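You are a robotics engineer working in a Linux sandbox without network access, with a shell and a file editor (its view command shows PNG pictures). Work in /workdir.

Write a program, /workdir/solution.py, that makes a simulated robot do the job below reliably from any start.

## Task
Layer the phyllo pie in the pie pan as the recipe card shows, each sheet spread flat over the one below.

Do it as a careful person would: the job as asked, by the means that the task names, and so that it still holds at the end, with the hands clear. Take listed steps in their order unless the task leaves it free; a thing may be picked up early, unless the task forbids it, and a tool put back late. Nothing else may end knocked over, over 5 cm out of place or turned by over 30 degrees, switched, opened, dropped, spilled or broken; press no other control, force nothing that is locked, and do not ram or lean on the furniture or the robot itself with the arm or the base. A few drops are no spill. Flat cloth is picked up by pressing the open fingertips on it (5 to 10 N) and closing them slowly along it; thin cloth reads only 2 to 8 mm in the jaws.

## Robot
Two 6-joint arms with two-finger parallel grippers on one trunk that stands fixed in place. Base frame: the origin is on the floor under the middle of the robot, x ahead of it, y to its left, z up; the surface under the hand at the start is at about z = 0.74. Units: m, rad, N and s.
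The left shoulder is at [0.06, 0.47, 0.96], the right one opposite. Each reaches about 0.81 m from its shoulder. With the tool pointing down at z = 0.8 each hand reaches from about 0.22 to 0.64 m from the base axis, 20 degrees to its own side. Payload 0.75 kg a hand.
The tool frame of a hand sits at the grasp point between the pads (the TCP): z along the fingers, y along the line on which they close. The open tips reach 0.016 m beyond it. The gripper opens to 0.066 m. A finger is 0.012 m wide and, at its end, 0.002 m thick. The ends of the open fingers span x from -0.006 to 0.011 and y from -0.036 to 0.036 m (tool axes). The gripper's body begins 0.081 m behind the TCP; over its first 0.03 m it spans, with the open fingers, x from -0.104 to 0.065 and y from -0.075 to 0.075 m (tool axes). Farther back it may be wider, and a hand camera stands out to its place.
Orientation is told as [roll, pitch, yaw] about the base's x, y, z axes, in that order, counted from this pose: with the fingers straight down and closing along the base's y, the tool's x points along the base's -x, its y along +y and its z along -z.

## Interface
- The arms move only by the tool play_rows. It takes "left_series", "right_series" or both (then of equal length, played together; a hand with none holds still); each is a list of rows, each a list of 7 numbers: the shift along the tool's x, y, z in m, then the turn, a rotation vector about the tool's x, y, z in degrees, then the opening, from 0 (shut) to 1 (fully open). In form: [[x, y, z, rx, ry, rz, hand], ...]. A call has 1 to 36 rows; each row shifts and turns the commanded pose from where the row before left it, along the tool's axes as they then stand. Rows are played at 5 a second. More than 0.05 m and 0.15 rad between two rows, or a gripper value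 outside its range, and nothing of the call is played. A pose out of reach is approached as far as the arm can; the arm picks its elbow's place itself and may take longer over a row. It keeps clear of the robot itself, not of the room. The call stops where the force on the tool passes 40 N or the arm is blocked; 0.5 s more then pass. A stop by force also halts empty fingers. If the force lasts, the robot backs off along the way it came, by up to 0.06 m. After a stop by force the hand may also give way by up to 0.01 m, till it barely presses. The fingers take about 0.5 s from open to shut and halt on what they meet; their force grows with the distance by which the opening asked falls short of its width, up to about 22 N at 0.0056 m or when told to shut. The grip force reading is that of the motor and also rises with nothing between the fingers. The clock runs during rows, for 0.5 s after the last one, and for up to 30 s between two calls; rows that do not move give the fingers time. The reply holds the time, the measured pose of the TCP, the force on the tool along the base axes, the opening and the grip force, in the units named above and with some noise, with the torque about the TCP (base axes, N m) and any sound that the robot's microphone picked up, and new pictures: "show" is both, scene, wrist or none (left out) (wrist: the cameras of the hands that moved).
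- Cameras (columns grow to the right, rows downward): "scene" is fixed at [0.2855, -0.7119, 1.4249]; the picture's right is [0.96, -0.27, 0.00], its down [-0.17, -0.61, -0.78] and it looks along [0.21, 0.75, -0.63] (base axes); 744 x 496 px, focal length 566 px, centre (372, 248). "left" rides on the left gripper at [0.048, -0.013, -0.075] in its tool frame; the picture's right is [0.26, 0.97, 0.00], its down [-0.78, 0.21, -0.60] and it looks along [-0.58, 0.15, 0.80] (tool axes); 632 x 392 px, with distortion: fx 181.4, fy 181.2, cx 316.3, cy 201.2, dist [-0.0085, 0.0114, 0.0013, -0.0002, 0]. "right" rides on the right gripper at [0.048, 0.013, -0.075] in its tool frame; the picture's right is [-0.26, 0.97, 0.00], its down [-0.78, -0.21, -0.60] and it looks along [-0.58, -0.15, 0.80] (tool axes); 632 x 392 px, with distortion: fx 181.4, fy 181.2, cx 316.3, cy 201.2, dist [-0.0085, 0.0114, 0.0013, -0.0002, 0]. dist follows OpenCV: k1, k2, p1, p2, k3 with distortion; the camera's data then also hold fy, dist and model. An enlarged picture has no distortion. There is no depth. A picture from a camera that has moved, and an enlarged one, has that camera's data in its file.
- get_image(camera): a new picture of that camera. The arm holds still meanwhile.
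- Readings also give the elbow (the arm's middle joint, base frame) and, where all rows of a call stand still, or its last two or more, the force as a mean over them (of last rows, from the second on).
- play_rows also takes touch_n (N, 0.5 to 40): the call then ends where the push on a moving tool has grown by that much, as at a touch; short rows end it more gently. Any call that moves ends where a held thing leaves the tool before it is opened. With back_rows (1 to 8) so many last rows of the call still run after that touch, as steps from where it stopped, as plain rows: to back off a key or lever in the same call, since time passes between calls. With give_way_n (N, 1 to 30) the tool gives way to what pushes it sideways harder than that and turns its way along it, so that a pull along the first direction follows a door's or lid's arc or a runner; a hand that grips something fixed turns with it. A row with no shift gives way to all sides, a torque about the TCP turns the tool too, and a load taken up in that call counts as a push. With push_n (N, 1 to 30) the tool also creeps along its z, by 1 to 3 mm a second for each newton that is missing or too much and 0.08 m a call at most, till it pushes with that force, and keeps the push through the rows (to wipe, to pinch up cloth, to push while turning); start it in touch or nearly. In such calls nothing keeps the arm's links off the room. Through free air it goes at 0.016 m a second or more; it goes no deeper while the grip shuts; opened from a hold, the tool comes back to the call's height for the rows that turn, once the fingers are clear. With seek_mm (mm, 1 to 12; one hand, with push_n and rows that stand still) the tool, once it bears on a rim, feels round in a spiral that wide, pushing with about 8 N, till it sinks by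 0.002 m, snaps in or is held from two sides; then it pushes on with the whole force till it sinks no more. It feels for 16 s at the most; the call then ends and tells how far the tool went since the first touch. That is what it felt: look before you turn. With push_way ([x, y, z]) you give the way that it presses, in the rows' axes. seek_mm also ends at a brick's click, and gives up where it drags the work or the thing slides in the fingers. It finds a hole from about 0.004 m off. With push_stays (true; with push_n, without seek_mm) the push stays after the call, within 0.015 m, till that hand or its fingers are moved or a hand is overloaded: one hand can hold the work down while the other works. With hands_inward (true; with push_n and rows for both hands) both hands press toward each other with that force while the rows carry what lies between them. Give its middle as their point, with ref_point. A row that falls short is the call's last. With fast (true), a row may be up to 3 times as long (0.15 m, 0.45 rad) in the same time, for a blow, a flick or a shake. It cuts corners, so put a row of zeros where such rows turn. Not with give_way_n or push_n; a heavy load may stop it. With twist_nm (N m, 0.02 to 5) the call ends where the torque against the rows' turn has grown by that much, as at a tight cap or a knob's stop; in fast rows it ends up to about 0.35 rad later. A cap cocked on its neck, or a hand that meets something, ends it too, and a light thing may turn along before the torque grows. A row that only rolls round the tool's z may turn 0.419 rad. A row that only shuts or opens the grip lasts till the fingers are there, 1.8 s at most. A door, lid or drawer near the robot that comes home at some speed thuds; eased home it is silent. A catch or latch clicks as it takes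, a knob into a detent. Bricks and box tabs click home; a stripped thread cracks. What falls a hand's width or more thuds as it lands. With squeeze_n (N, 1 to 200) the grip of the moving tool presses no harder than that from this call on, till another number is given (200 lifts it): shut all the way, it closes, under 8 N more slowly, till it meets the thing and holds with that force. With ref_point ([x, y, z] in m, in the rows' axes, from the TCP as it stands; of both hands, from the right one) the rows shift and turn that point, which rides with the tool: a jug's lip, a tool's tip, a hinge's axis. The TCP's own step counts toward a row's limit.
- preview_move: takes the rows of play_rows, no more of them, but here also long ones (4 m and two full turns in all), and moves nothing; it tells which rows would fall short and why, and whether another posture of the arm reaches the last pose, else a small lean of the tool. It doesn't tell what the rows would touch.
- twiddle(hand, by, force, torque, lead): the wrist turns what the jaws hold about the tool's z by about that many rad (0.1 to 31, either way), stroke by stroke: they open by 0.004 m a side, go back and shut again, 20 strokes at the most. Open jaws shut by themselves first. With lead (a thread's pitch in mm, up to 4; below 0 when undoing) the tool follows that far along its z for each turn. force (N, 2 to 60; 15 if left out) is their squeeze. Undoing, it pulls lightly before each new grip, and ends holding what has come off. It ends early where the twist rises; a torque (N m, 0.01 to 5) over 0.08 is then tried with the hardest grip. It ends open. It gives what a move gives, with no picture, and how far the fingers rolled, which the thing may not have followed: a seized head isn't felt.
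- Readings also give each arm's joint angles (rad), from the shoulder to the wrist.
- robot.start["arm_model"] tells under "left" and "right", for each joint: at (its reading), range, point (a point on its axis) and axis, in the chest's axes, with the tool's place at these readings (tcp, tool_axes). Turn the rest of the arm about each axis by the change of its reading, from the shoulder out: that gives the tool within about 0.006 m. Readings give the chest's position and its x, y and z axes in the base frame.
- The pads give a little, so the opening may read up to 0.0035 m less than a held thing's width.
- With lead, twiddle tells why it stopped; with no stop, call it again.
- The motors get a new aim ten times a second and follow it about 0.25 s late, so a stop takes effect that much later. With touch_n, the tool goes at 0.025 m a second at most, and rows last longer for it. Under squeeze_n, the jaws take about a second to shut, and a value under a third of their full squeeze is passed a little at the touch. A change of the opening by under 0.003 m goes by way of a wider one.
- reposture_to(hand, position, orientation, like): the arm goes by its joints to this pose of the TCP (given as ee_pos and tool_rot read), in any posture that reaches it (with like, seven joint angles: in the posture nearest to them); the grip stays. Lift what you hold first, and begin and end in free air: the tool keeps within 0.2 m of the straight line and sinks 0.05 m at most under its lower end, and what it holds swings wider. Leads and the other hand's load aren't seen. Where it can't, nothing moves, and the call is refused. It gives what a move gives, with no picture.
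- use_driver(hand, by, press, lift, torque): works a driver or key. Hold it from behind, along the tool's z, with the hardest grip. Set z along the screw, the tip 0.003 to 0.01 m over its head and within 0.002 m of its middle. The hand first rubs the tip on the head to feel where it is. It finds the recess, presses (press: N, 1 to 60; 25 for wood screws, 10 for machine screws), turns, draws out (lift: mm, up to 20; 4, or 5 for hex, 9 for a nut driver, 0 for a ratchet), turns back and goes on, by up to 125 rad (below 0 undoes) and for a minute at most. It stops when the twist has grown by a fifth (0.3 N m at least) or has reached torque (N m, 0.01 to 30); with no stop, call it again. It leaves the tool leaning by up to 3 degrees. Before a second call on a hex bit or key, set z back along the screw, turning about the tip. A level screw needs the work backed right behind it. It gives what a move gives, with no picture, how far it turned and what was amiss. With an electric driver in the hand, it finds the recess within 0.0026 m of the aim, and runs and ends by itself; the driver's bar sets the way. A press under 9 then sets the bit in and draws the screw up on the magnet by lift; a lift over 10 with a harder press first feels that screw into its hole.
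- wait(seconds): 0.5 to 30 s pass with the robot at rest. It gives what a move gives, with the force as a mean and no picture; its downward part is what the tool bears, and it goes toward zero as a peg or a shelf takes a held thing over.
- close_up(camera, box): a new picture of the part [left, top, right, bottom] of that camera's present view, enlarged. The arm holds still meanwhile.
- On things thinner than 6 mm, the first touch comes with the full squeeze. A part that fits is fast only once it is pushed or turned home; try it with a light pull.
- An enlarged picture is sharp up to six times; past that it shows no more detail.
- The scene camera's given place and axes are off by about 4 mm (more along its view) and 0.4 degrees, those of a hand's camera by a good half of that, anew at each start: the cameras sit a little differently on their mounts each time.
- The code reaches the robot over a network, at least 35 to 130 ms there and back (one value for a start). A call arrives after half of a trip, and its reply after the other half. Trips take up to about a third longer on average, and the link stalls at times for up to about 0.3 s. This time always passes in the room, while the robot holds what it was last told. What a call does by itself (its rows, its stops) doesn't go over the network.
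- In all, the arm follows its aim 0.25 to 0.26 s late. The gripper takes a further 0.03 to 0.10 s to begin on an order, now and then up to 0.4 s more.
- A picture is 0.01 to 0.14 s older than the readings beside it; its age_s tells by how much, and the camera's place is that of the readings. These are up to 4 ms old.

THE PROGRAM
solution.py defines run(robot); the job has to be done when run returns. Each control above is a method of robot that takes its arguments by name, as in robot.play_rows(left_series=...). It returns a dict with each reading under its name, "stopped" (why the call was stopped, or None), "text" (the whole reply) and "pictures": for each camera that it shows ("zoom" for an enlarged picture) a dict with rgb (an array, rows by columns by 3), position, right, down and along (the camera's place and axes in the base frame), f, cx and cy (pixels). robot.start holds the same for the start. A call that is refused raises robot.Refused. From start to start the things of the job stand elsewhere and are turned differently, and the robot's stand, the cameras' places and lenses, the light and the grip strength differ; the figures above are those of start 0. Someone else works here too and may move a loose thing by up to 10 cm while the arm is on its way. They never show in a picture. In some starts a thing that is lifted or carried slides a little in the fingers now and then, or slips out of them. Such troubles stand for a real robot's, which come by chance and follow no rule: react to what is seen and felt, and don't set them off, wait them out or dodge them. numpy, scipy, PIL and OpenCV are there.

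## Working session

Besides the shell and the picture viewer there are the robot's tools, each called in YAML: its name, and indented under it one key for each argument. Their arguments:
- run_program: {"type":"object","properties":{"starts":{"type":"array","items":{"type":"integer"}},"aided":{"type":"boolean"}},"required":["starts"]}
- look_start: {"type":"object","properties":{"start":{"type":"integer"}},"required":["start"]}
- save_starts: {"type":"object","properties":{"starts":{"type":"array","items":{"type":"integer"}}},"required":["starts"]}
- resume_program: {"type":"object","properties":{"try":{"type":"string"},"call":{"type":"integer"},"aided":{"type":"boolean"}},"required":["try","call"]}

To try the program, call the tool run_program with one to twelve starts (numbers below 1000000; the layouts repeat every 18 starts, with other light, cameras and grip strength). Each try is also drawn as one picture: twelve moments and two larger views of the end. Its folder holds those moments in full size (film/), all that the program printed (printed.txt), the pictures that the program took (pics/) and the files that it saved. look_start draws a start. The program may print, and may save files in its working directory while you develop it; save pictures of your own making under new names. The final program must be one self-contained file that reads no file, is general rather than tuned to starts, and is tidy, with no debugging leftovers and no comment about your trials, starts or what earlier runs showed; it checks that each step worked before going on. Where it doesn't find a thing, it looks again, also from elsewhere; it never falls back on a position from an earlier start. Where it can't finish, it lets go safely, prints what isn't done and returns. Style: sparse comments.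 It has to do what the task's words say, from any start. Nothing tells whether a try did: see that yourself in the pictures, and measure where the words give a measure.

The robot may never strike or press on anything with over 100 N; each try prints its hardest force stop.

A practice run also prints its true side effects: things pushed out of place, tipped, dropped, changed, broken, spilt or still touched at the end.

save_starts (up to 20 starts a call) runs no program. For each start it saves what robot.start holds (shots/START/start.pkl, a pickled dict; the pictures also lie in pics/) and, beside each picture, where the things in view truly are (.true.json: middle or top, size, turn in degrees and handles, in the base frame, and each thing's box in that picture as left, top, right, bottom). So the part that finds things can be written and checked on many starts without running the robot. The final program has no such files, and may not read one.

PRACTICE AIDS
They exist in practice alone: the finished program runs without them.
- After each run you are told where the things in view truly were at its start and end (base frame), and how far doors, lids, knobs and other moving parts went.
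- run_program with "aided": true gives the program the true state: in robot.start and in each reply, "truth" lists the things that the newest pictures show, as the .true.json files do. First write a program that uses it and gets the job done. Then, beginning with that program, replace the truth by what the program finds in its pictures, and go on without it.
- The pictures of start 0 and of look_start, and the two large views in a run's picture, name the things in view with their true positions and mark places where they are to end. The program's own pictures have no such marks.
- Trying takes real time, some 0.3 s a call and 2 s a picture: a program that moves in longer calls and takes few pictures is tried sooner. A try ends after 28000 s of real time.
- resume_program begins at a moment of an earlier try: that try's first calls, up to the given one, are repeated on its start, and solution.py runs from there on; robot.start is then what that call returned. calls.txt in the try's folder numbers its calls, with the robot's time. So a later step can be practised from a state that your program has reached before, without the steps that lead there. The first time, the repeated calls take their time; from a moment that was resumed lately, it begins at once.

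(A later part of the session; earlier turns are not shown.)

```bash
cd /workdir; ls; ls dev runs | head -80; cat dev/lib1.py
```

```text
dev
pics
runs
shots
solution.py
start0
tab.py
dev:
e1.py
e10.py
e11.py
e2.py
e3.py
e4.py
e5.py
e6.py
e7.py
e8.py
e9.py
lib0.py
lib1.py
mont.py
ortho.py
t1.py
t2.py
t3.py
t4.py
t5.py
t6.py
t7.py
truth.py

runs:
002_start9
003_start0
004_start0
005_start0
006_start0
006_start13
007_start0
007_start8
007_start9
008_start0
008_start3
008_start9
009_start11
009_start2
009_start3
009_start8
010_start11
010_start2
010_start5
010_start8
011_start0
011_start17
011_start2
011_start5
012_start8
013_start8
import time, pickle
import numpy as np, cv2
from scipy.spatial.transform import Rotation as Rot
np.set_printoptions(precision=4, suppress=True, linewidth=170)
rad=np.radians; UP=np.array([0,0,1.]); R0 = np.diag([-1., 1., -1.])
def rpy2R(r): return Rot.from_euler('xyz', r).as_matrix() @ R0
def R2rpy(R): return Rot.from_matrix(R @ R0).as_euler('xyz')
def rotv(v): return Rot.from_rotvec(v).as_matrix()
def logR(R): return Rot.from_matrix(R).as_rotvec()
def unit(v): v=np.asarray(v,float); return v/np.linalg.norm(v)
def rz(a): return rotv([0,0,a])
def ee(a): return np.array([np.cos(a),np.sin(a),0.])
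norm=np.linalg.norm
SH={'left':np.array([0.06,0.47,0.96]),'right':np.array([0.06,-0.47,0.96])}
L1,L2,L3=0.3059,0.300,0.1997
def ik(h,p,R):
    d=np.asarray(p)-L3*R[:,2]-SH[h]; az=np.arctan2(d[1],d[0]); r=norm(d)
    rr=min(r,L1+L2-1e-4)
    pol=np.arccos(d[2]/r); a1=np.arccos((L1*L1+rr*rr-L2*L2)/(2*L1*rr)); a2=np.arccos((L2*L2+rr*rr-L1*L1)/(2*L2*rr))
    q1=pol-a1-0.197; f=pol+a2
    M=Rot.from_euler('ZY',[az,f]).as_matrix().T@R
    q4,q5,q6=Rot.from_matrix(M).as_euler('ZYZ')
    s=1 if h=='right' else -1
    return np.array([s*az,q1,0,f-q1,s*q4,q5,s*q6]),r
def edge(az,pitch,beta=0.):
    e=ee(az); z=np.cos(pitch)*e-np.sin(pitch)*UP; y=-(np.sin(pitch)*e+np.cos(pitch)*UP)
    return np.column_stack([np.cross(y,z),y,z])@rotv([0,-beta,0])
def box(x,y,z): return np.array(np.meshgrid(np.linspace(*x,3),np.linspace(*y,7),np.linspace(*z,3))).reshape(3,-1).T
BODY=np.vstack([box((-.02,.025),(-.075,.075),(-.105,-.081)),box((-.104,-.02),(-.025,.025),(-.125,-.081)),box((.03,.065),(-.005,.03),(-.1,-.07)),box((-.03,.03),(-.03,.03),(-.2,-.1)),box((-.015,.03),(-.06,.06),(-.08,-.045))])
def clear(p,R):
    P=p+BODY@R.T; dx=P[:,0]-0.172; dz=P[:,2]-0.83
    d=np.where((dx>0)&(dz>0),np.hypot(dx,dz),np.maximum(dx,dz))
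    return d.min(),P[:,2].min()
def tipR(tip,R,w=0.): return np.asarray(tip)-0.016*R[:,2]-R[:,1]*w/2
def reach(h,p,R,m=0.598):
    d=p-L3*R[:,2]-SH[h]; r=norm(d)
    return p-d/r*max(0,r-m)
class Arm:
    def __init__(s,b,h):
        s.b=b; s.h=h; s.sync(); s.open=min(1.,b.last[h+'_width']/0.066)
    def pose(s): return np.array(s.b.last[s.h+'_ee_pos'],float), rpy2R(s.b.last[s.h+'_tool_rot'])
    def width(s): return s.b.last[s.h+'_width']
    def q(s): return np.array(s.b.last[s.h+'_joint angles'])
    def sync(s): s.cmd=s.goal=s.pose(); s.lift=np.zeros(2); s.trim=np.zeros(3)
    def aim(s,p,R,q0,lift):
        q,_=ik(s.h,p,R); S=SH[s.h]; e=ee(q[0]*(1 if s.h=='right' else -1)); n=np.cross(UP,e)
        E=S+L1*(np.sin(q[1]+.197)*e+np.cos(q[1]+.197)*UP); G=p-0.1*R[:,2]
        band=rad(np.array([3.9*(G-S)@e,4.2*(G-E)@e])).clip(1e-3)*s.b.ff
        lift=np.clip(lift-8*(q-q0)[[1,3]]/band,0,1)
        for C,a in ((E,lift[1]*band[1]),(S,lift[0]*band[0])):
            T=rotv(-a*n); p=C+T@(p-C); R=T@R
        return reach(s.h,p+s.trim,R,0.601),R,q,lift
    def plan(s,wps,step,ang):
        p,R=s.goal; pc,Rc=s.cmd; o=s.open; q,_=ik(s.h,p,R); lift=s.lift; rows=[]; states=[]
        for w in wps:
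            p1=p if w[0] is None else np.array(w[0],float); R1=R if w[1] is None else w[1]
            o1=w[2] if len(w)>2 and w[2] is not None else o
            p1=reach(s.h,p1,R1); rv=logR(R.T@R1)
            n=max(1,int(np.ceil(max(norm(p1-p)/step,norm(rv)/ang))),w[3] if len(w)>3 else 1)
            for t in np.arange(1,n+1)/n:
                Rg=R@rotv(rv*t); pg=reach(s.h,p+(p1-p)*t,Rg); og=float(np.clip(o+(o1-o)*t,0,1))
                pn,Rn,q,lift=s.aim(pg,Rg,q,lift)
                d=pn-pc; r=logR(Rc.T@Rn); m=int(np.ceil(max(norm(d)/0.048,norm(r)/0.145,1e-9)))
                for i in range(m):
                    rows.append([float(x) for x in (*(Rc.T@d/m),*np.degrees(r/m),og)]); Rc=Rc@rotv(r/m); pc=pc+d/m
                    states.append(((pg,Rg),(pc,Rc),lift,og))
            p,R,o=p1,R1,o1
        return rows,states
    def go(s,wps,step=0.025,ang=0.11,tag='',quiet=False,show=None,learn=0.,**kw):
        rows,states=s.plan(wps,step,ang); b=s.b; h=s.h
        for i in range(0,len(rows),36):
            if show and i+36>=len(rows): kw['show']=show
            b.last=b.r.play_rows(**{h+'_series':rows[i:i+36]},**kw); b.note()
            if b.last['stopped']: break
        s.goal,s.cmd,s.lift,s.open=states[-1]
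        p,R=s.pose(); e=p-s.goal[0]
        if not quiet: print(f"{tag} {h[0]} t={b.last['clock']:.1f} p={p.round(3)} err={(e*1000).round()} rot={np.degrees(norm(logR(R@s.goal[1].T))):.1f} F={b.last[h+'_ft_force']} w={s.width()} q={np.degrees(s.q()[4:]).round()}")
        if b.last['stopped'] or norm(e)>0.035: s.sync(); print('   resync',str(b.last['stopped'])[:60]); return False
        if learn and norm(e)<0.015:
            t=s.trim-learn*e; s.trim=t*min(1,0.012/max(norm(t),1e-9))
        return True
    def jump(s,p,R,like=None):
        b=s.b; q=ik(s.h,p,R)[0] if like is None else like
        b.last=b.r.reposture_to(hand=s.h,position=[float(x) for x in p],orientation=[float(x) for x in R2rpy(R)],like=[float(x) for x in q]); b.note()
        s.cmd=s.goal=(np.array(p,float),R); s.lift=np.zeros(2); s.trim=np.zeros(3); pm,Rm=s.pose()
        print(f"jump {s.h[0]} t={b.last['clock']:.1f} err={((pm-p)*1000).round()} rot={np.degrees(norm(logR(R@Rm.T))):.1f} q={np.degrees(s.q()).round()}")
class Bot:
    def __init__(s,robot):
        s.r=robot; s.last=robot.start; s.ff=0.9; s.L=Arm(s,'left'); s.R=Arm(s,'right')
    def note(s):
        ex=[l for l in s.last['text'].split('\n') if not l.startswith(('left_','right_','chest','clock','left joints','right joints','pictures','truth'))]
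        if ex and 'as was asked' not in ex[0]: print('   MSG',' | '.join(ex)[:300])
def things(rep,name): return [t for t in rep['truth'] if name in t['name']]
def getpan(rep):
    t=things(rep,'pan')[0]; return np.array(t['centre'])*[1,1,0], rad((t['yaw']+180)%180-90)
def sheets(rep): return [np.array(t['own_corners']) for t in things(rep,'sheet')]
def rel(rep,c,y,near,tag=''):
    u=ee(y); v=np.cross(UP,u)
    t=min(things(rep,'sheet'),key=lambda t:norm(np.array(t['own_corners'])[:2].mean(0)-near)); k=np.array(t['own_corners'])-c-0.744*UP
    K=np.c_[k@u,k@v,k[:,2]]; a=K[0]-K[1]; d=K[3]-K[2]
    print('    ',tag,(K*1000).round().astype(int).tolist(),'top %.0f/%.0f bot %.0f/%.0f'%(norm(a)*1e3,np.degrees(np.arctan2(-a[0],a[1])),norm(d)*1e3,np.degrees(np.arctan2(-d[0],d[1]))),'open',t['lies_open'])
    return K
def pile(rep):
    print('     pile',' | '.join('%s %s %.0f %s'%((k[0]*1e3).round().astype(int),(k[1]*1e3).round().astype(int),np.degrees(np.arctan2(*(k[3]-k[0]+k[2]-k[1])[1::-1])),t['lies_open']) for t in things(rep,'sheet') for k in [np.array(t['own_corners'])]))
PANS=[(.462,-.002),(.414,.084),(.455,-.034),(.516,-.031),(.451,.083),(.472,-.052),(.418,.052),(.434,.039),(.506,-.039),(.492,.047),(.534,.085),(.472,.032),(.4,.123),(.45,.163),(.509,.073),(.444,.071),(.483,.081),(.412,-.073)]
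def which(rep): return int(np.argmin(norm(np.array(PANS)-getpan(rep)[0][:2],axis=1)))
import builtins
_f=open('log.txt','w') if __name__!='lib1' else None
def print(*a): builtins.print(*a,file=_f,flush=True) if _f else builtins.print(*a)
def score(K):
    e=[norm(K[i]-K[j])*1e3-n for i,j,n in ((0,1,178),(2,3,178),(0,3,242),(1,2,242),(0,2,300),(1,3,300))]
    d=K[3]-K[0]+K[2]-K[1]
    return 'short %s mid %s yaw %.0f'%(np.round(e).astype(int).tolist(),(K.mean(0)[:2]*1e3).round(),np.degrees(np.arctan2(d[1],d[0])))
def chain(L,mu=0.8,n=9,hmin=0.012):
    out=[]
    for l in np.r_[0,np.linspace(0.008,L-0.005,60)]:
        a=max(mu*l,1e-6); s=L-l; h=np.hypot(s,a)-a
        out.append((l+a*np.arcsinh(s/a),h))
    out=np.array(out); d=np.r_[0,np.cumsum(norm(np.diff(out,axis=0),axis=1))]; t=np.linspace(0,d[-1],n)
    return np.c_[np.interp(t,d,out[:,0]),np.maximum(hmin,np.interp(t,d,out[:,1]))]
def pinch(b,A,k,w=0.05,F=10,c=-0.089,a=0.03,tilt=3,beta=0,first=True,show=None):
    robot=b.r; d=k[3]-k[0]; y=np.arctan2(d[1],d[0]); K=k[0]*[1,1,0]; u=ee(y); v=np.cross(UP,u)
    R=edge(y,rad(90+tilt),rad(beta)); T=K+(a+w/2)*u+c*v
    if first: A.jump(tipR(T+0.86*UP,R),R)
    A.go([(tipR(T+0.81*UP,R),R,w/0.066),(tipR(T+0.782*UP,R),R)],step=0.02,learn=0.7,quiet=True)
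    A.go([(tipR(T+0.76*UP,R),R)],step=0.004,touch_n=4,tag='touch',quiet=True)
    kw=dict(push_n=F,push_way=[float(x) for x in -R.T@UP]) if beta else dict(push_n=F)
    b.last=robot.play_rows(right_series=[[0,0,0,0,0,0,w/0.066]]*4+[[0,0,0,0,0,0,float(w/0.066*(1-j/12))] for j in range(1,13)]+[[0,0,0,0,0,0,0]]*2,**kw); b.note()
    A.sync(); A.open=0
    A.go([(tipR(T+0.82*UP,R),R)],step=0.012,show=show,quiet=True); pile(b.last); print('PINCH',A.width())
    return A.width()>0.0008,T,y
def gbox(x,y,z,s=0.012):
    return np.array(np.meshgrid(*[np.linspace(a,b,max(2,int(abs(b-a)/s)+2)) for a,b in (x,y,z)])).reshape(3,-1).T
HAND=np.vstack([gbox((-.02,.02),(-.075,.075),(-.1,-.071)),gbox((.03,.064),(-.024,.024),(-.094,-.071)),gbox((-.116,-.03),(-.025,.025),(-.138,-.093)),gbox((-.03,.03),(-.03,.03),(-.22,-.1))])
def body(p,R,w):
    F=[[sx*min(.006+.33*t,.027),sy*(w/2+k*min(.002+.42*t,.026)),.016-t] for t in np.linspace(0,.085,18) for sx in(-1,0,1) for sy in(-1,1) for k in(0,1)]
    return p+np.vstack([HAND,F])@R.T
def gap(P,c,yaw,hx,hy,top):
    Q=(P-c)@rz(yaw); d=np.c_[abs(Q[:,0])-hx,abs(Q[:,1])-hy,P[:,2]-top]
    return (norm(d.clip(0),axis=1)+d.max(1).clip(None,0)).min()
def platform(P): return gap(P,np.array([-0.328,0,0]),0,0.5,2,0.83)
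FLIP=np.diag([-1.,-1,1])
import itertools
def tool(az,pitch,beta=0.,dip=0.):
    return edge(az,rad(pitch),rad(beta))@rotv([-rad(dip),0,0])
def both(b,wl,wr,step=0.025,ang=0.11,show=None,tag=''):
    arms=(b.L,b.R); W=[[],[]]; cur=[a.goal for a in arms]
    for pair in zip(wl,wr):
        n=1
        for i,w in enumerate(pair):
            p=cur[i][0] if w[0] is None else w[0]; R=cur[i][1] if w[1] is None else w[1]
            n=max(n,int(np.ceil(max(norm(p-cur[i][0])/step,norm(logR(cur[i][1].T@R))/ang))),w[3] if len(w)>3 else 1); cur[i]=(p,R)
        for i,w in enumerate(pair): W[i].append((w[0],w[1],w[2] if len(w)>2 else None,n))
    P=[a.plan(w,9,9) for a,w in zip(arms,W)]; G=[]
    for rows,states in P:
        g=[]
        for r,s in zip(rows,states):
            if g and s[0][0] is g[-1][0]: g[-1][1].append(r)
            else: g.append((s[0][0],[r]))
        G.append([x[1] for x in g])
    assert len(G[0])==len(G[1])
    out=[[],[]]
    for pair in zip(*G):
        m=max(map(len,pair))
        for o,g in zip(out,pair): o+=g+[[0.]*6+[g[-1][6]]]*(m-len(g))
    for i in range(0,len(out[0]),36):
        b.last=b.r.play_rows(left_series=out[0][i:i+36],right_series=out[1][i:i+36],**({'show':show} if show and i+36>=len(out[0]) else {})); b.note()
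        if b.last['stopped']: break
    o=tag+' t=%.1f'%b.last['clock']
    for a,(rows,states) in zip(arms,P):
        a.goal,a.cmd,a.lift,a.open=states[-1]; e=a.pose()[0]-a.goal[0]
        o+=f" | {a.h[0]} err={(e*1e3).round()} w={a.width()} q={np.degrees(a.q()[4:]).round()}"
        if b.last['stopped'] or norm(e)>0.035: a.sync(); o+=' RESYNC'
    print(o)
def easy(h,p,R,q4=125):
    q,r=ik(h,p,R); return min((0.597-r)/0.01,(np.degrees(q[5])-14)/10,(q4-abs(np.degrees(q[4])))/10,(160-abs(np.degrees(q[6])))/10,(118-np.degrees(q[5]))/10)
def fit(h,cands,poses,obst,tag=''):
    best=None
    for cost,R,name in sorted(cands,key=lambda c:c[0]):
        m=9
        for p,w in poses(R):
            m=min(m,easy(h,p,R))
            if best and m<=best[0]: break
            m=min(m,obst(body(p,R,w))/0.005)
        if best is None or m>best[0]: best=(m,R,name)
        if m>=0: break
    print('   fit',tag,best[2],round(best[0],2)); return best[1]
```

```bash
cd /workdir; cat dev/e11.py
```

```text
from scipy.spatial import cKDTree
def run(robot):
    b=Bot(robot); A=b.R; B=b.L; n=which(robot.start); pc,py=getpan(robot.start); pu=ee(py); pv=np.cross(UP,pu)
    b.L.jump([0.36,0.2,1.0],tool(rad(-60),45))
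    b.last={**b.last,**robot.get_image(camera='scene')}
    K0=sorted(sheets(robot.start),key=lambda k:-k[0][1])
    room=lambda P:min(platform(P)-0.016,gap(P,pc,py,0.145,0.1125,0.764)-0.005,P[:,2].min()-0.743)
    for i in range(2):
        k=min(sheets(b.last),key=lambda k:norm(k[0]-K0[i][0])); d=k[3]-k[0]; y=np.arctan2(d[1],d[0]); K=k[0]*[1,1,0]; u=ee(y); v=np.cross(UP,u); W=0.066
        def P(a,c,z,R,w=W): return tipR(K+a*u+c*v+z*UP,R,w)
        R1=fit('right',[(abs(ph-45)+0.4*abs(al+15),tool(y+rad(al),ph),(al,ph)) for al in (0,-15,-30,-45,-60) for ph in (45,50,55,60,65)],lambda R:[(P(-0.012,-0.012,0.752,R),W),(P(0.012,-0.017,0.752,R),W)],room,'scoop')
        R3=fit('right',[(abs(ph-50)+abs(al-0),tool(y+rad(al),ph),(al,ph)) for al in (15,0,-15,-30) for ph in range(45,91,5)],lambda R:[(P(0.018,-0.055,0.779,R),W),(P(0.02,-0.055,0.785,R,0),0)],room,'hold')
        A.jump(P(-0.015,-0.012,0.86,R1),R1)
        A.go([(P(-0.012,-0.012,0.78,R1),R1,1),(P(-0.012,-0.012,0.752,R1),R1)],step=0.02,learn=0.7)
        A.go([(P(0.012,-0.017,0.752,R1),R1),(P(0.018,-0.02,0.778,R1),R1)],step=0.008); pile(b.last)
        A.go([(P(0.018,-0.055,0.779,R3),R3)],step=0.008); pile(b.last)
        A.go([(P(0.02,-0.055,0.785,R3,0),R3,0,5),(None,None,0,2)]); pile(b.last)
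        A.go([(P(0.03,-0.055,0.815,R3,0),R3)],step=0.012,show='wrist'); pile(b.last)
        k=max(sheets(b.last),key=lambda k:k[0][2]); held=A.pose()[0]+0.016*A.pose()[1][:,2]
        ev=unit((k[0]-k[1])*[1,1,0]); eu=np.cross(ev,UP); us=unit(held-k[0]-ev*((held-k[0])@ev)); print('   A rel',((k[0]-held)@np.c_[eu,ev,UP]*1e3).round())
        G=k[0]+0.022*unit(eu-0.6*UP)-0.018*ev; tree=cKDTree(body(*A.pose(),0)); y2=np.arctan2(eu[1],eu[0])
        R2=fit('left',[(abs(be+55)+0.5*abs(dp-10)+0.5*abs(ps-35),tool(y2,ps,be,dp),(ps,be,dp)) for ps in (20,35) for be in (-45,-55,-65,-75,-85) for dp in (-10,0,10,20,30)],lambda R:[(G-0.016*R[:,2],W),(G-0.05*R[:,2],W)],lambda P:min(room(P),tree.query(P[P@ev>G@ev+0.03])[0].min()-0.025),'take')
        B.go([(G-0.08*R2[:,2]+0.03*UP,R2,1),(G-0.056*R2[:,2],R2)],step=0.03,learn=0.7,show='both')
        B.go([(G-0.016*R2[:,2],R2),(None,None,0,5),(None,None,0,2)],step=0.01,show='both'); pile(b.last)
        K=k[0]*[1,1,0]-0.01*eu; u,v,y=eu,ev,y2
        R4=fit('right',[(abs(ph-50)+abs(al-15),tool(y+rad(al),ph),(al,ph)) for al in (15,0,-15,-30) for ph in range(45,91,5)],lambda R:[(P(0.028,-0.152,0.779,R),W),(P(0.028,-0.152,0.79,R,0),0)],room,'B')
        c0=(held-K)@v
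        A.go([(P(0.03,c0,0.80,R3),R3,1,5),(P(0.028,c0-0.02,0.782,R3),R3),(P(0.028,-0.152,0.779,R4),R4)],step=0.012,show='wrist'); pile(b.last)
        A.go([(P(0.028,-0.152,0.79,R4,0),R4,0,5),(None,None,0,2)],show='both'); pile(b.last)
        tl=B.goal[0]+0.016*B.goal[1][:,2]; tr=A.goal[0]+0.016*A.goal[1][:,2]; half=norm(tl-tr)/2-0.004; mid=(tl+tr)/2*[1,1,0]; print('   half',half)
        be=np.degrees(np.arcsin(np.clip(R2[:,2]@v,-1,1))); al=np.degrees(np.arctan2(R4[:,2]@v,R4[:,2]@u))
        def hold(c,yaw,z,ps,dpl=10):
            vv=np.cross(UP,ee(yaw)); l=c+half*vv+z*UP; r=c-half*vv+z*UP
            Rl=fit('left',[(abs(be2-be)+abs(dp-dpl)*.5+abs(p2-ps)*.5,tool(yaw,p2,be2,dp),(p2,round(be2),dp)) for p2 in (ps,ps-15,ps-30) for be2 in (be,be+10,be-10,be+20) for dp in (-10,0,10,20,30)],lambda R:[(l-0.016*R[:,2],0.02)],room,'L')
            Rr=fit('right',[(abs(a2-al)+abs(p2-min(ps+10,60))*.7,tool(yaw+rad(a2),p2),(round(a2),p2)) for a2 in (al,al+10,al+20,al+30,al+40,al-10,al-20) for p2 in range(20,91,5)],lambda R:[(r-0.016*R[:,2],0.02)],room,'R')
            return (l-0.016*Rl[:,2],Rl),(r-0.016*Rr[:,2],Rr)
        def path(ws,**kw): both(b,[w[0] for w in ws],[w[1] for w in ws],**kw)
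        path([hold(mid+0.01*u,y,0.84,45),hold(mid+0.05*u,y,0.93,60),hold(mid+0.10*u,y,1.01,70)],step=0.02,tag='lift'); pile(b.last)
        L=0.216; far=pc+0.121*pu
        path([hold(far-0.005*pu,py,0.744+L+0.045,70)],step=0.025,tag='carry',show='scene'); rel(b.last,pc,py,A.pose()[0],'hang')
        path([hold(far-0.005*pu,py,0.744+L+0.01,70)]+[hold(far-X*pu,py,0.744+h+0.004,70-40*(X/L)**2,10+15*(X/L)**2) for X,h in chain(L,0.5,7,0.02)[1:]],step=0.02,tag='lay',show='scene'); K=rel(b.last,pc,py,A.pose()[0],'laid')
        out=lambda a:[(a.goal[0]-0.008*a.goal[1][:,1]*0,None,0.3,3),(a.goal[0]-0.04*a.goal[1][:,2],None),(a.goal[0]-0.06*a.goal[1][:,2]+0.12*UP,None)]
        both(b,out(B),out(A),step=0.015,show='both',tag='out'); K=rel(b.last,pc,py,pc-0.12*pu+(0.744+0.002*i)*UP,'END'); print('      ',score(K))
        b.L.jump([0.36,0.2,1.0],tool(rad(-60),45))
```

run_program:
  starts: [10,9,14,13]
  aided: true

```text
start 10: the program ran to its end; ended at 81 s after 32 calls; force stops 0; side effects: none; picture: runs/014_start10/film.png
truly, at the start (base frame, m): half phyllo sheet middle [0.472, -0.262, 0.77], its own corners [[0.387, -0.138, 0.763], [0.33, -0.307, 0.763], [0.558, -0.385, 0.77], [0.616, -0.217, 0.77]], 100% lying open; half phyllo sheet middle [0.484, -0.229, 0.77], its own corners [[0.399, -0.106, 0.762], [0.341, -0.274, 0.763], [0.57, -0.352, 0.771], [0.627, -0.184, 0.77]], 100% lying open; half phyllo sheet middle [0.495, -0.195, 0.77], its own corners [[0.41, -0.072, 0.762], [0.352, -0.241, 0.764], [0.581, -0.319, 0.771], [0.639, -0.151, 0.77]], 100% lying open; butter pat middle [0.449, 0.283, 0.753], turned -161.0 degrees; butter pat middle [0.602, 0.287, 0.745], turned -123.0 degrees; feta slice middle [0.561, 0.392, 0.751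], turned 132.0 degrees; feta slice middle [0.371, 0.487, 0.75], turned -51.0 degrees; pie pan middle [0.534, 0.085, 0.752], turned -97.0 degrees; filling board middle [0.441, 0.361, 0.744], turned -90.0 degrees; dough board middle [0.503, -0.235, 0.755], turned -109.0 degrees
truly, at the end (base frame, m): half phyllo sheet middle [0.472, -0.262, 0.77], its own corners [[0.387, -0.139, 0.763], [0.33, -0.307, 0.763], [0.558, -0.386, 0.77], [0.616, -0.217, 0.77]], 100% lying open; half phyllo sheet middle [0.484, -0.037, 0.795], its own corners [[0.479, 0.056, 0.805], [0.425, -0.009, 0.789], [0.493, 0.025, 0.805], [0.561, -0.058, 0.74]], 37% lying open; half phyllo sheet middle [0.471, -0.001, 0.764], its own corners [[0.503, 0.127, 0.746], [0.384, 0.038, 0.789], [0.497, 0.011, 0.792], [0.481, -0.04, 0.74]], 46% lying open; butter pat middle [0.449, 0.283, 0.753], turned -161.0 degrees; butter pat middle [0.602, 0.287, 0.745], turned -123.0 degrees; feta slice middle [0.561, 0.392, 0.751], turned 132.0 degrees; feta slice middle [0.371, 0.487, 0.75], turned -51.0 degrees; pie pan middle [0.533, 0.085, 0.752], turned -97.0 degrees; filling board middle [0.441, 0.361, 0.744], turned -90.0 degrees; dough board middle [0.503, -0.235, 0.755], turned -109.0 degrees; recipe card middle [0.837, 0.092, 0.873], turned -90.0 degrees

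start 9: the program ran to its end; ended at 84 s after 32 calls; force stops 0; side effects: none; picture: runs/014_start9/film.png
truly, at the start (base frame, m): half phyllo sheet middle [0.419, -0.274, 0.77], its own corners [[0.321, -0.162, 0.763], [0.283, -0.336, 0.763], [0.519, -0.387, 0.77], [0.557, -0.213, 0.77]], 100% lying open; half phyllo sheet middle [0.427, -0.24, 0.77], its own corners [[0.328, -0.128, 0.762], [0.29, -0.302, 0.763], [0.527, -0.353, 0.771], [0.564, -0.179, 0.77]], 100% lying open; half phyllo sheet middle [0.434, -0.206, 0.77], its own corners [[0.336, -0.094, 0.762], [0.298, -0.267, 0.764], [0.534, -0.319, 0.771], [0.572, -0.145, 0.77]], 100% lying open; butter pat middle [0.422, 0.287, 0.753], turned 123.0 degrees; butter pat middle [0.341, 0.454, 0.749], turned 131.0 degrees; feta slice middle [0.561, 0.405, 0.75], turned 12.0 degrees; feta slice middle [0.541, 0.29, 0.753], turned 178.0 degrees; pie pan middle [0.492, 0.047, 0.752], turned -89.0 degrees; filling board middle [0.45, 0.359, 0.744], turned -75.0 degrees; dough board middle [0.446, -0.244, 0.755], turned -102.0 degrees
truly, at the end (base frame, m): half phyllo sheet middle [0.418, -0.275, 0.769], its own corners [[0.319, -0.164, 0.76], [0.283, -0.338, 0.762], [0.519, -0.387, 0.77], [0.555, -0.212, 0.77]], 100% lying open; half phyllo sheet middle [0.463, 0.02, 0.764], its own corners [[0.385, 0.095, 0.773], [0.381, -0.064, 0.765], [0.43, 0.08, 0.758], [0.512, -0.013, 0.747]], 51% lying open; half phyllo sheet middle [0.475, 0.054, 0.75], its own corners [[0.366, 0.132, 0.789], [0.351, -0.024, 0.764], [0.588, -0.044, 0.744], [0.601, 0.134, 0.744]], 100% lying open; butter pat middle [0.422, 0.287, 0.753], turned 123.0 degrees; butter pat middle [0.341, 0.454, 0.749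], turned 131.0 degrees; feta slice middle [0.561, 0.405, 0.75], turned 12.0 degrees; feta slice middle [0.541, 0.29, 0.753], turned 178.0 degrees; pie pan middle [0.492, 0.047, 0.752], turned -89.0 degrees; dough board middle [0.446, -0.244, 0.755], turned -102.0 degrees; filling board middle [0.45, 0.359, 0.744], turned -75.0 degrees; recipe card middle [0.759, -0.056, 0.873], turned -90.0 degrees

start 14: the program ran to its end; ended at 88 s after 32 calls; force stops 0; side effects: none; picture: runs/014_start14/film.png
truly, at the start (base frame, m): half phyllo sheet middle [0.446, -0.266, 0.77], its own corners [[0.336, -0.164, 0.763], [0.317, -0.341, 0.763], [0.557, -0.368, 0.77], [0.577, -0.191, 0.77]], 100% lying open; half phyllo sheet middle [0.45, -0.231, 0.77], its own corners [[0.34, -0.13, 0.762], [0.321, -0.306, 0.763], [0.561, -0.333, 0.771], [0.58, -0.156, 0.77]], 100% lying open; half phyllo sheet middle [0.454, -0.196, 0.77], its own corners [[0.344, -0.095, 0.762], [0.324, -0.272, 0.764], [0.565, -0.298, 0.771], [0.584, -0.121, 0.77]], 100% lying open; butter pat middle [0.394, 0.444, 0.745], turned 80.0 degrees; butter pat middle [0.581, 0.396, 0.753], turned 77.0 degrees; feta slice middle [0.667, 0.373, 0.752], turned 24.0 degrees; feta slice middle [0.436, 0.303, 0.75], turned -120.0 degrees; pie pan middle [0.509, 0.073, 0.752], turned -98.0 degrees; filling board middle [0.56, 0.367, 0.744], turned -81.0 degrees; dough board middle [0.47, -0.233, 0.755], turned -96.0 degrees
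truly, at the end (base frame, m): half phyllo sheet middle [0.446, -0.266, 0.77], its own corners [[0.336, -0.164, 0.762], [0.317, -0.341, 0.763], [0.557, -0.367, 0.77], [0.577, -0.191, 0.77]], 100% lying open; half phyllo sheet middle [0.497, 0.082, 0.753], its own corners [[0.385, 0.151, 0.786], [0.381, 0.01, 0.786], [0.612, -0.013, 0.744], [0.621, 0.164, 0.751]], 96% lying open; half phyllo sheet middle [0.485, 0.087, 0.75], its own corners [[0.372, 0.161, 0.78], [0.36, 0.009, 0.761], [0.6, -0.008, 0.745], [0.608, 0.168, 0.754]], 99% lying open; butter pat middle [0.394, 0.444, 0.745], turned 80.0 degrees; butter pat middle [0.581, 0.396, 0.753], turned 77.0 degrees; feta slice middle [0.667, 0.373, 0.752], turned 24.0 degrees; feta slice middle [0.436, 0.303, 0.75], turned -120.0 degrees; pie pan middle [0.509, 0.073, 0.752], turned -98.0 degrees; dough board middle [0.47, -0.233, 0.755], turned -96.0 degrees; filling board middle [0.56, 0.367, 0.744], turned -81.0 degrees; recipe card middle [0.82, -0.001, 0.873], turned -88.0 degrees

start 13: the program ran to its end; ended at 87 s after 32 calls; force stops 0; side effects: none; picture: runs/014_start13/film.png
truly, at the start (base frame, m): half phyllo sheet middle [0.479, -0.186, 0.77], its own corners [[0.339, -0.133, 0.763], [0.387, -0.304, 0.763], [0.62, -0.238, 0.77], [0.572, -0.067, 0.77]], 100% lying open; half phyllo sheet middle [0.47, -0.152, 0.77], its own corners [[0.33, -0.099, 0.762], [0.378, -0.27, 0.763], [0.611, -0.205, 0.771], [0.562, -0.033, 0.77]], 100% lying open; half phyllo sheet middle [0.46, -0.118, 0.77], its own corners [[0.32, -0.065, 0.762], [0.368, -0.236, 0.764], [0.601, -0.171, 0.771], [0.553, 0.0, 0.77]], 100% lying open; butter pat middle [0.391, 0.333, 0.753], turned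 -59.0 degrees; butter pat middle [0.378, 0.539, 0.749], turned 2.0 degrees; feta slice middle [0.311, 0.43, 0.753], turned 143.0 degrees; feta slice middle [0.435, 0.435, 0.753], turned -124.0 degrees; pie pan middle [0.45, 0.163, 0.752], turned -94.0 degrees; dough board middle [0.489, -0.146, 0.755], turned -74.0 degrees; filling board middle [0.372, 0.423, 0.744], turned -91.0 degrees
truly, at the end (base frame, m): half phyllo sheet middle [0.472, -0.187, 0.769], its own corners [[0.338, -0.134, 0.749], [0.387, -0.305, 0.751], [0.613, -0.239, 0.77], [0.563, -0.068, 0.77]], 100% lying open; half phyllo sheet middle [0.351, 0.219, 0.772], its own corners [[0.369, 0.242, 0.797], [0.345, 0.156, 0.761], [0.323, 0.216, 0.77], [0.365, 0.293, 0.757]], 18% lying open; half phyllo sheet middle [0.502, 0.188, 0.757], its own corners [[0.451, 0.279, 0.809], [0.374, 0.211, 0.754], [0.537, 0.049, 0.744], [0.644, 0.182, 0.779]], 85% lying open; butter pat middle [0.391, 0.333, 0.753], turned -59.0 degrees; butter pat middle [0.378, 0.539, 0.749], turned 2.0 degrees; feta slice middle [0.311, 0.43, 0.753], turned 143.0 degrees; feta slice middle [0.435, 0.435, 0.753], turned -124.0 degrees; pie pan middle [0.468, 0.159, 0.752], turned -93.0 degrees; filling board middle [0.372, 0.423, 0.744], turned -91.0 degrees; dough board middle [0.489, -0.146, 0.755], turned -74.0 degrees; recipe card middle [0.76, 0.082, 0.873], turned -92.0 degrees
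```

```bash
cd /workdir; cat runs/014_start14/log.txt | cut -c1-260; ls runs/014_start14/pics
```

```text
jump l t=1.8 err=[-0. -0. -9.] rot=1.6 q=[ 33. -10.   0. 126.  40.  31.  34.]
   fit scoop (-15, 45) 1.52
   fit hold (0, 50) 2.71
jump r t=3.8 err=[-0. -1. -3.] rot=0.8 q=[ 70.  27.   0.  97. -49.  68.  26.]
 r t=5.9 p=[ 0.34  -0.11   0.784] err=[-2. -0. -2.] rot=0.8 F=[-1.6, -3.3, 1.8] w=0.0659 q=[-55.  59.  38.]
 r t=8.3 p=[ 0.37  -0.119  0.811] err=[-0.  2. -2.] rot=0.5 F=[1.6, 5.2, -3.1] w=0.0659 q=[-56.  58.  34.]
     pile [ 336 -164  765] [ 317 -341  763] -6 1.0 | [ 339 -129  767] [ 320 -306  764] -6 1.0 | [348 -98 795] [ 323 -271  770] -6 1.0
 r t=10.0 p=[ 0.372 -0.152  0.813] err=[1. 1. 1.] rot=0.4 F=[1.5, 4.0, -2.9] w=0.0659 q=[-63.  42.  28.]
     pile [ 336 -164  764] [ 317 -341  764] -6 1.0 | [ 340 -130  764] [ 320 -306  764] -6 1.0 | [350 -97 797] [ 324 -272  779] -6 1.0
 r t=12.0 p=[ 0.35  -0.152  0.797] err=[ 2. -1.  0.] rot=0.3 F=[0.2, 1.0, 1.2] w=0.0014 q=[-66.  42.  34.]
     pile [ 336 -164  764] [ 316 -341  764] -6 1.0 | [ 340 -130  764] [ 321 -306  765] -6 1.0 | [ 348 -100  801] [ 326 -273  779] -5 1.0
 r t=13.3 p=[ 0.357 -0.15   0.827] err=[-0.  2. -1.] rot=0.6 F=[0.2, -0.3, -3.9] w=0.0014 q=[-61.  43.  26.]
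     pile [ 336 -164  763] [ 317 -341  763] -6 1.0 | [ 341 -129  762] [ 321 -306  764] -6 1.0 | [ 364 -100  839] [ 329 -268  802] -6 0.98
   A rel [-14.  49.  25.]
   fit take (35, -85, 20) 1.72
 l t=16.5 p=[ 0.397 -0.07   0.842] err=[ 0.  1. -4.] rot=0.6 F=[-5.3, 4.0, 1.7] w=0.0662 q=[84. 62. 11.]
 l t=20.0 p=[ 0.384 -0.108  0.833] err=[ 1. -1. -0.] rot=0.2 F=[-2.3, 1.7, 2.4] w=0.0014 q=[84. 58. 15.]
     pile [ 336 -164  763] [ 317 -341  764] -6 1.0 | [ 341 -129  762] [ 321 -306  764] -6 1.0 | [ 349 -104  833] [ 340 -270  818] -3 0.97
   fit B (15, 50) 1.4
 r t=23.7 p=[ 0.367 -0.25   0.814] err=[1. 1. 2.] rot=0.5 F=[1.6, 4.1, -3.1] w=0.0655 q=[-93.  28.  43.]
     pile [ 336 -164  763] [ 317 -341  764] -6 1.0 | [ 341 -129  762] [ 321 -306  764] -6 1.0 | [ 350 -105  835] [ 334 -268  801] -3 0.99
 r t=25.7 p=[ 0.342 -0.253  0.803] err=[1. 0. 1.] rot=0.5 F=[2.2, 1.5, 1.3] w=0.0016 q=[-97.  30.  51.]
     pile [ 336 -164  763] [ 317 -341  764] -6 1.0 | [ 341 -129  762] [ 321 -306  764] -6 1.0 | [ 350 -106  834] [ 334 -268  812] -5 0.97
   half 0.06559995106703365
   fit L (45, -69, 10) 2.76
   fit R (15, 55) 1.34
   fit L (60, -69, 10) 2.17
   fit R (15, 60) 2.6
   fit L (70, -69, -10) 1.9
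   fit R (15, 60) 3.87
lift t=29.3 | l err=[-1. -0.  3.] w=0.0014 q=[74. 40. 73.] | r err=[1. 2. 2.] w=0.0016 q=[-19.  53. -51.]
     pile [ 336 -164  763] [ 317 -341  764] -6 1.0 | [ 341 -129  762] [ 321 -306  764] -6 1.0 | [ 450 -141 1024] [ 440 -285 1037] -4 0.47
   fit L (70, -69, -10) 2.86
   fit R (15, 30) 0.32
carry t=32.5 | l err=[ 1. -2. -1.] w=0.0014 q=[78. 64. 62.] | r err=[ 0.  2. -3.] w=0.0016 q=[-47.  54. -33.]
     hang [[96, 59, 271], [97, -82, 274], [276, -75, 119], [227, 84, 74]] top 141/1 bot 173/17 open 0.58
   fit L (70, -69, -10) 3.39
   fit R (15, 35) 0.06
   fit L (np.float64(68.11867665766042), -69, 10) 0.88
   fit R (15, 45) 0.51
   fit L (np.float64(63.034271631787135), -69, 10) 4.35
   fit R (15, 55) 0.75
   fit L (np.float64(55.43488161213269), -69, 20) 4.32
   fit R (15, 60) 2.01
   fit L (np.float64(46.15190635853989), -69, 20) 5.15
   fit R (15, 55) 3.86
   fit L (np.float64(36.53372941023447), -69, 20) 3.26
   fit R (15, 45) 3.2
   fit L (np.float64(30.000692547549534), -49, 30) -2.07
   fit R (15, 85) -0.41
lay t=38.4 | l err=[-1. -1.  0.] w=0.0014 q=[89. 33. -8.] | r err=[ 1.  1. -2.] w=0.0015 q=[ -4.  76. -40.]
     laid [[-130, 55, 43], [-95, -79, 49], [115, -67, 4], [98, 109, 18]] top 139/15 bot 177/6 open 0.9
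out t=43.4 | l err=[ 1. -3.  4.] w=0.0197 q=[56. 44. 30.] | r err=[ 3.  3. 11.] w=0.0201 q=[ -4.  99. -41.]
     END [[-137, 69, 23], [-122, -88, 20], [118, -67, 0], [98, 108, 9]] top 157/5 bot 176/6 open 0.98
       short [-21, -2, -4, -1, -11, -6] mid [-11.   5.] yaw 7
jump l t=44.6 err=[ 0. -0. -8.] rot=1.7 q=[ 33. -10.   0. 125.  40.  31.  34.]
   fit scoop (-15, 45) 1.52
   fit hold (0, 50) 2.46
jump r t=47.0 err=[ -1.  -3. -12.] rot=2.0 q=[ 69.  23.   0. 105. -51.  65.  28.]
 r t=49.1 p=[ 0.337 -0.145  0.785] err=[-2. -1. -2.] rot=0.4 F=[-2.0, -2.3, 1.7] w=0.0659 q=[-59.  56.  43.]
 r t=51.4 p=[ 0.367 -0.153  0.811] err=[-1.  2. -1.] rot=0.5 F=[1.3, 4.8, -3.9] w=0.0659 q=[-59.  55.  37.]
     pile [ 336 -164  766] [ 316 -341  765] -6 1.0 | [ 345 -133  794] [ 320 -306  769] -6 1.0 | [383 160 767] [376   3 764] -1 0.98
 r t=53.0 p=[ 0.368 -0.186  0.812] err=[ 1.  2. -0.] rot=0.1 F=[2.4, 4.5, -2.8] w=0.0659 q=[-69.  39.  33.]
     pile [ 336 -164  764] [ 316 -341  764] -6 1.0 | [ 346 -132  796] [ 321 -306  778] -6 1.0 | [383 160 767] [376   3 764] -1 0.98
 r t=55.1 p=[ 0.347 -0.185  0.797] err=[ 2. -0. -0.] rot=0.2 F=[-0.2, 1.2, 1.5] w=0.0015 q=[-71.  39.  39.]
     pile [ 336 -164  763] [ 317 -341  764] -6 1.0 | [ 342 -135  801] [ 327 -310  778] -3 1.0 | [383 160 767] [376   3 764] -1 0.98
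 r t=56.3 p=[ 0.355 -0.185  0.826] err=[ 0.  1. -1.] rot=0.3 F=[-1.0, -0.7, -3.4] w=0.0015 q=[-66.  40.  30.]
     pile [ 336 -164  763] [ 317 -341  763] -6 1.0 | [ 356 -135  835] [ 335 -309  810] -3 0.95 | [383 160 767] [376   3 764] -1 0.98
   A rel [-15.  50.  21.]
   fit take (35, -85, 20) 0.15
 l t=59.7 p=[ 0.384 -0.101  0.839] err=[-3.  3. -3.] rot=0.7 F=[-3.3, 4.6, 2.2] w=0.0659 q=[89. 54. 11.]
 l t=63.2 p=[ 0.381 -0.142  0.83 ] err=[ 5. -2.  1.] rot=0.4 F=[-2.2, 2.9, 2.9] w=0.0018 q=[87. 51. 17.]
     pile [ 336 -164  762] [ 317 -341  763] -6 1.0 | [ 339 -145  826] [ 335 -306  823] -1 0.96 | [383 160 767] [376   3 764] -1 0.98
   fit B (15, 50) 0.5
 r t=66.8 p=[ 0.371 -0.284  0.813] err=[1. 2. 1.] rot=0.2 F=[2.1, 3.3, -3.0] w=0.0656 q=[-115.   24.   54.]
     pile [ 336 -164  762] [ 317 -341  763] -6 1.0 | [ 339 -147  828] [ 337 -305  804] 0 0.97 | [383 160 767] [376   3 764] -1 0.98
 r t=68.9 p=[ 0.346 -0.288  0.802] err=[ 1.  2. -0.] rot=0.3 F=[1.0, 0.1, 1.2] w=0.0015 q=[-119.   27.   62.]
     pile [ 336 -164  762] [ 317 -341  763] -6 1.0 | [ 340 -147  829] [ 336 -293  817] -3 0.96 | [383 160 767] [376   3 764] -1 0.98
   half 0.0650853892062011
   fit L (45, -69, 10) 1.98
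   fit R (15, 55) 0.56
   fit L (60, -69, 10) 1.66
   fit R (15, 60) 2.12
   fit L (70, -69, -10) 1.35
   fit R (15, 60) 3.54
lift t=72.4 | l err=[ 3. -1.  3.] w=0.0015 q=[67. 33. 83.] | r err=[3. 2. 2.] w=0.0015 q=[-13.  50. -64.]
     pile [ 336 -164  762] [ 317 -341  763] -6 1.0 | [ 451 -175 1027] [ 444 -304 1043] -6 0.64 | [383 160 767] [376   3 764] -1 0.98
   fit L (70, -69, -10) 2.86
   fit R (15, 30) 0.28
carry t=75.9 | l err=[ 3. -1. -1.] w=0.0015 q=[77. 64. 63.] | r err=[ 3.  1. -3.] w=0.0015 q=[-47.  53. -32.]
     hang [[100, 55, 273], [92, -76, 278], [278, -90, 123], [253, 82, 93]] top 131/-3 bot 177/8 open 0.67
   fit L (70, -69, -10) 3.38
   fit R (15, 35) 0.02
   fit L (np.float64(68.11867665766042), -69, 10) 0.88
   fit R (15, 45) 0.46
   fit L (np.float64(63.034271631787135), -69, 10) 4.35
   fit R (15, 55) 0.71
   fit L (np.float64(55.43488161213269), -69, 20) 4.33
   fit R (15, 60) 1.96
   fit L (np.float64(46.15190635853989), -69, 20) 5.15
   fit R (15, 55) 3.87
   fit L (np.float64(36.53372941023447), -69, 20) 3.26
   fit R (15, 45) 3.21
   fit L (np.float64(30.000692547549534), -49, 30) -2.07
   fit R (15, 85) -0.41
lay t=81.8 | l err=[ 1. -2.  0.] w=0.0014 q=[89. 33. -7.] | r err=[ 2.  2. -1.] w=0.0015 q=[ -4.  76. -40.]
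     laid [[-129, 50, 39], [-95, -72, 57], [106, -79, 26], [92, 86, 72]] top 127/16 bot 172/5 open 0.86
out t=86.4 | l err=[ 3. -1.  2.] w=0.0197 q=[56. 44. 30.] | r err=[ 3.  1. -1.] w=0.0197 q=[ -4.  97. -41.]
     END [[-148, 68, 36], [-139, -84, 17], [101, -68, 1], [85, 108, 10]] top 154/3 bot 176/5 open 0.99
       short [-24, -2, -4, -1, -14, -5] mid [-25.   6.] yaw 7
jump l t=87.6 err=[ 1.  0. -8.] rot=1.6 q=[ 32. -10.   0. 126.  41.  31.  33.]
000_left.json
000_left.png
000_right.json
000_right.png
000_scene.json
000_scene.png
002_scene.json
002_scene.png
009_right.json
009_right.png
010_left.json
010_left.png
010_scene.json
010_scene.png
011_left.json
011_left.png
011_scene.json
011_scene.png
012_right.json
012_right.png
013_right.json
013_right.png
013_scene.json
013_scene.png
015_scene.json
015_scene.png
016_scene.json
016_scene.png
017_left.json
017_left.png
017_right.json
017_right.png
017_scene.json
017_scene.png
026_right.json
026_right.png
027_left.json
027_left.png
027_scene.json
027_scene.png
028_left.json
028_left.png
028_scene.json
028_scene.png
029_right.json
029_right.png
030_right.json
030_right.png
030_scene.json
030_scene.png
032_scene.json
032_scene.png
033_scene.json
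033_scene.png
034_left.json
034_left.png
034_right.json
034_right.png
034_scene.json
034_scene.png
```

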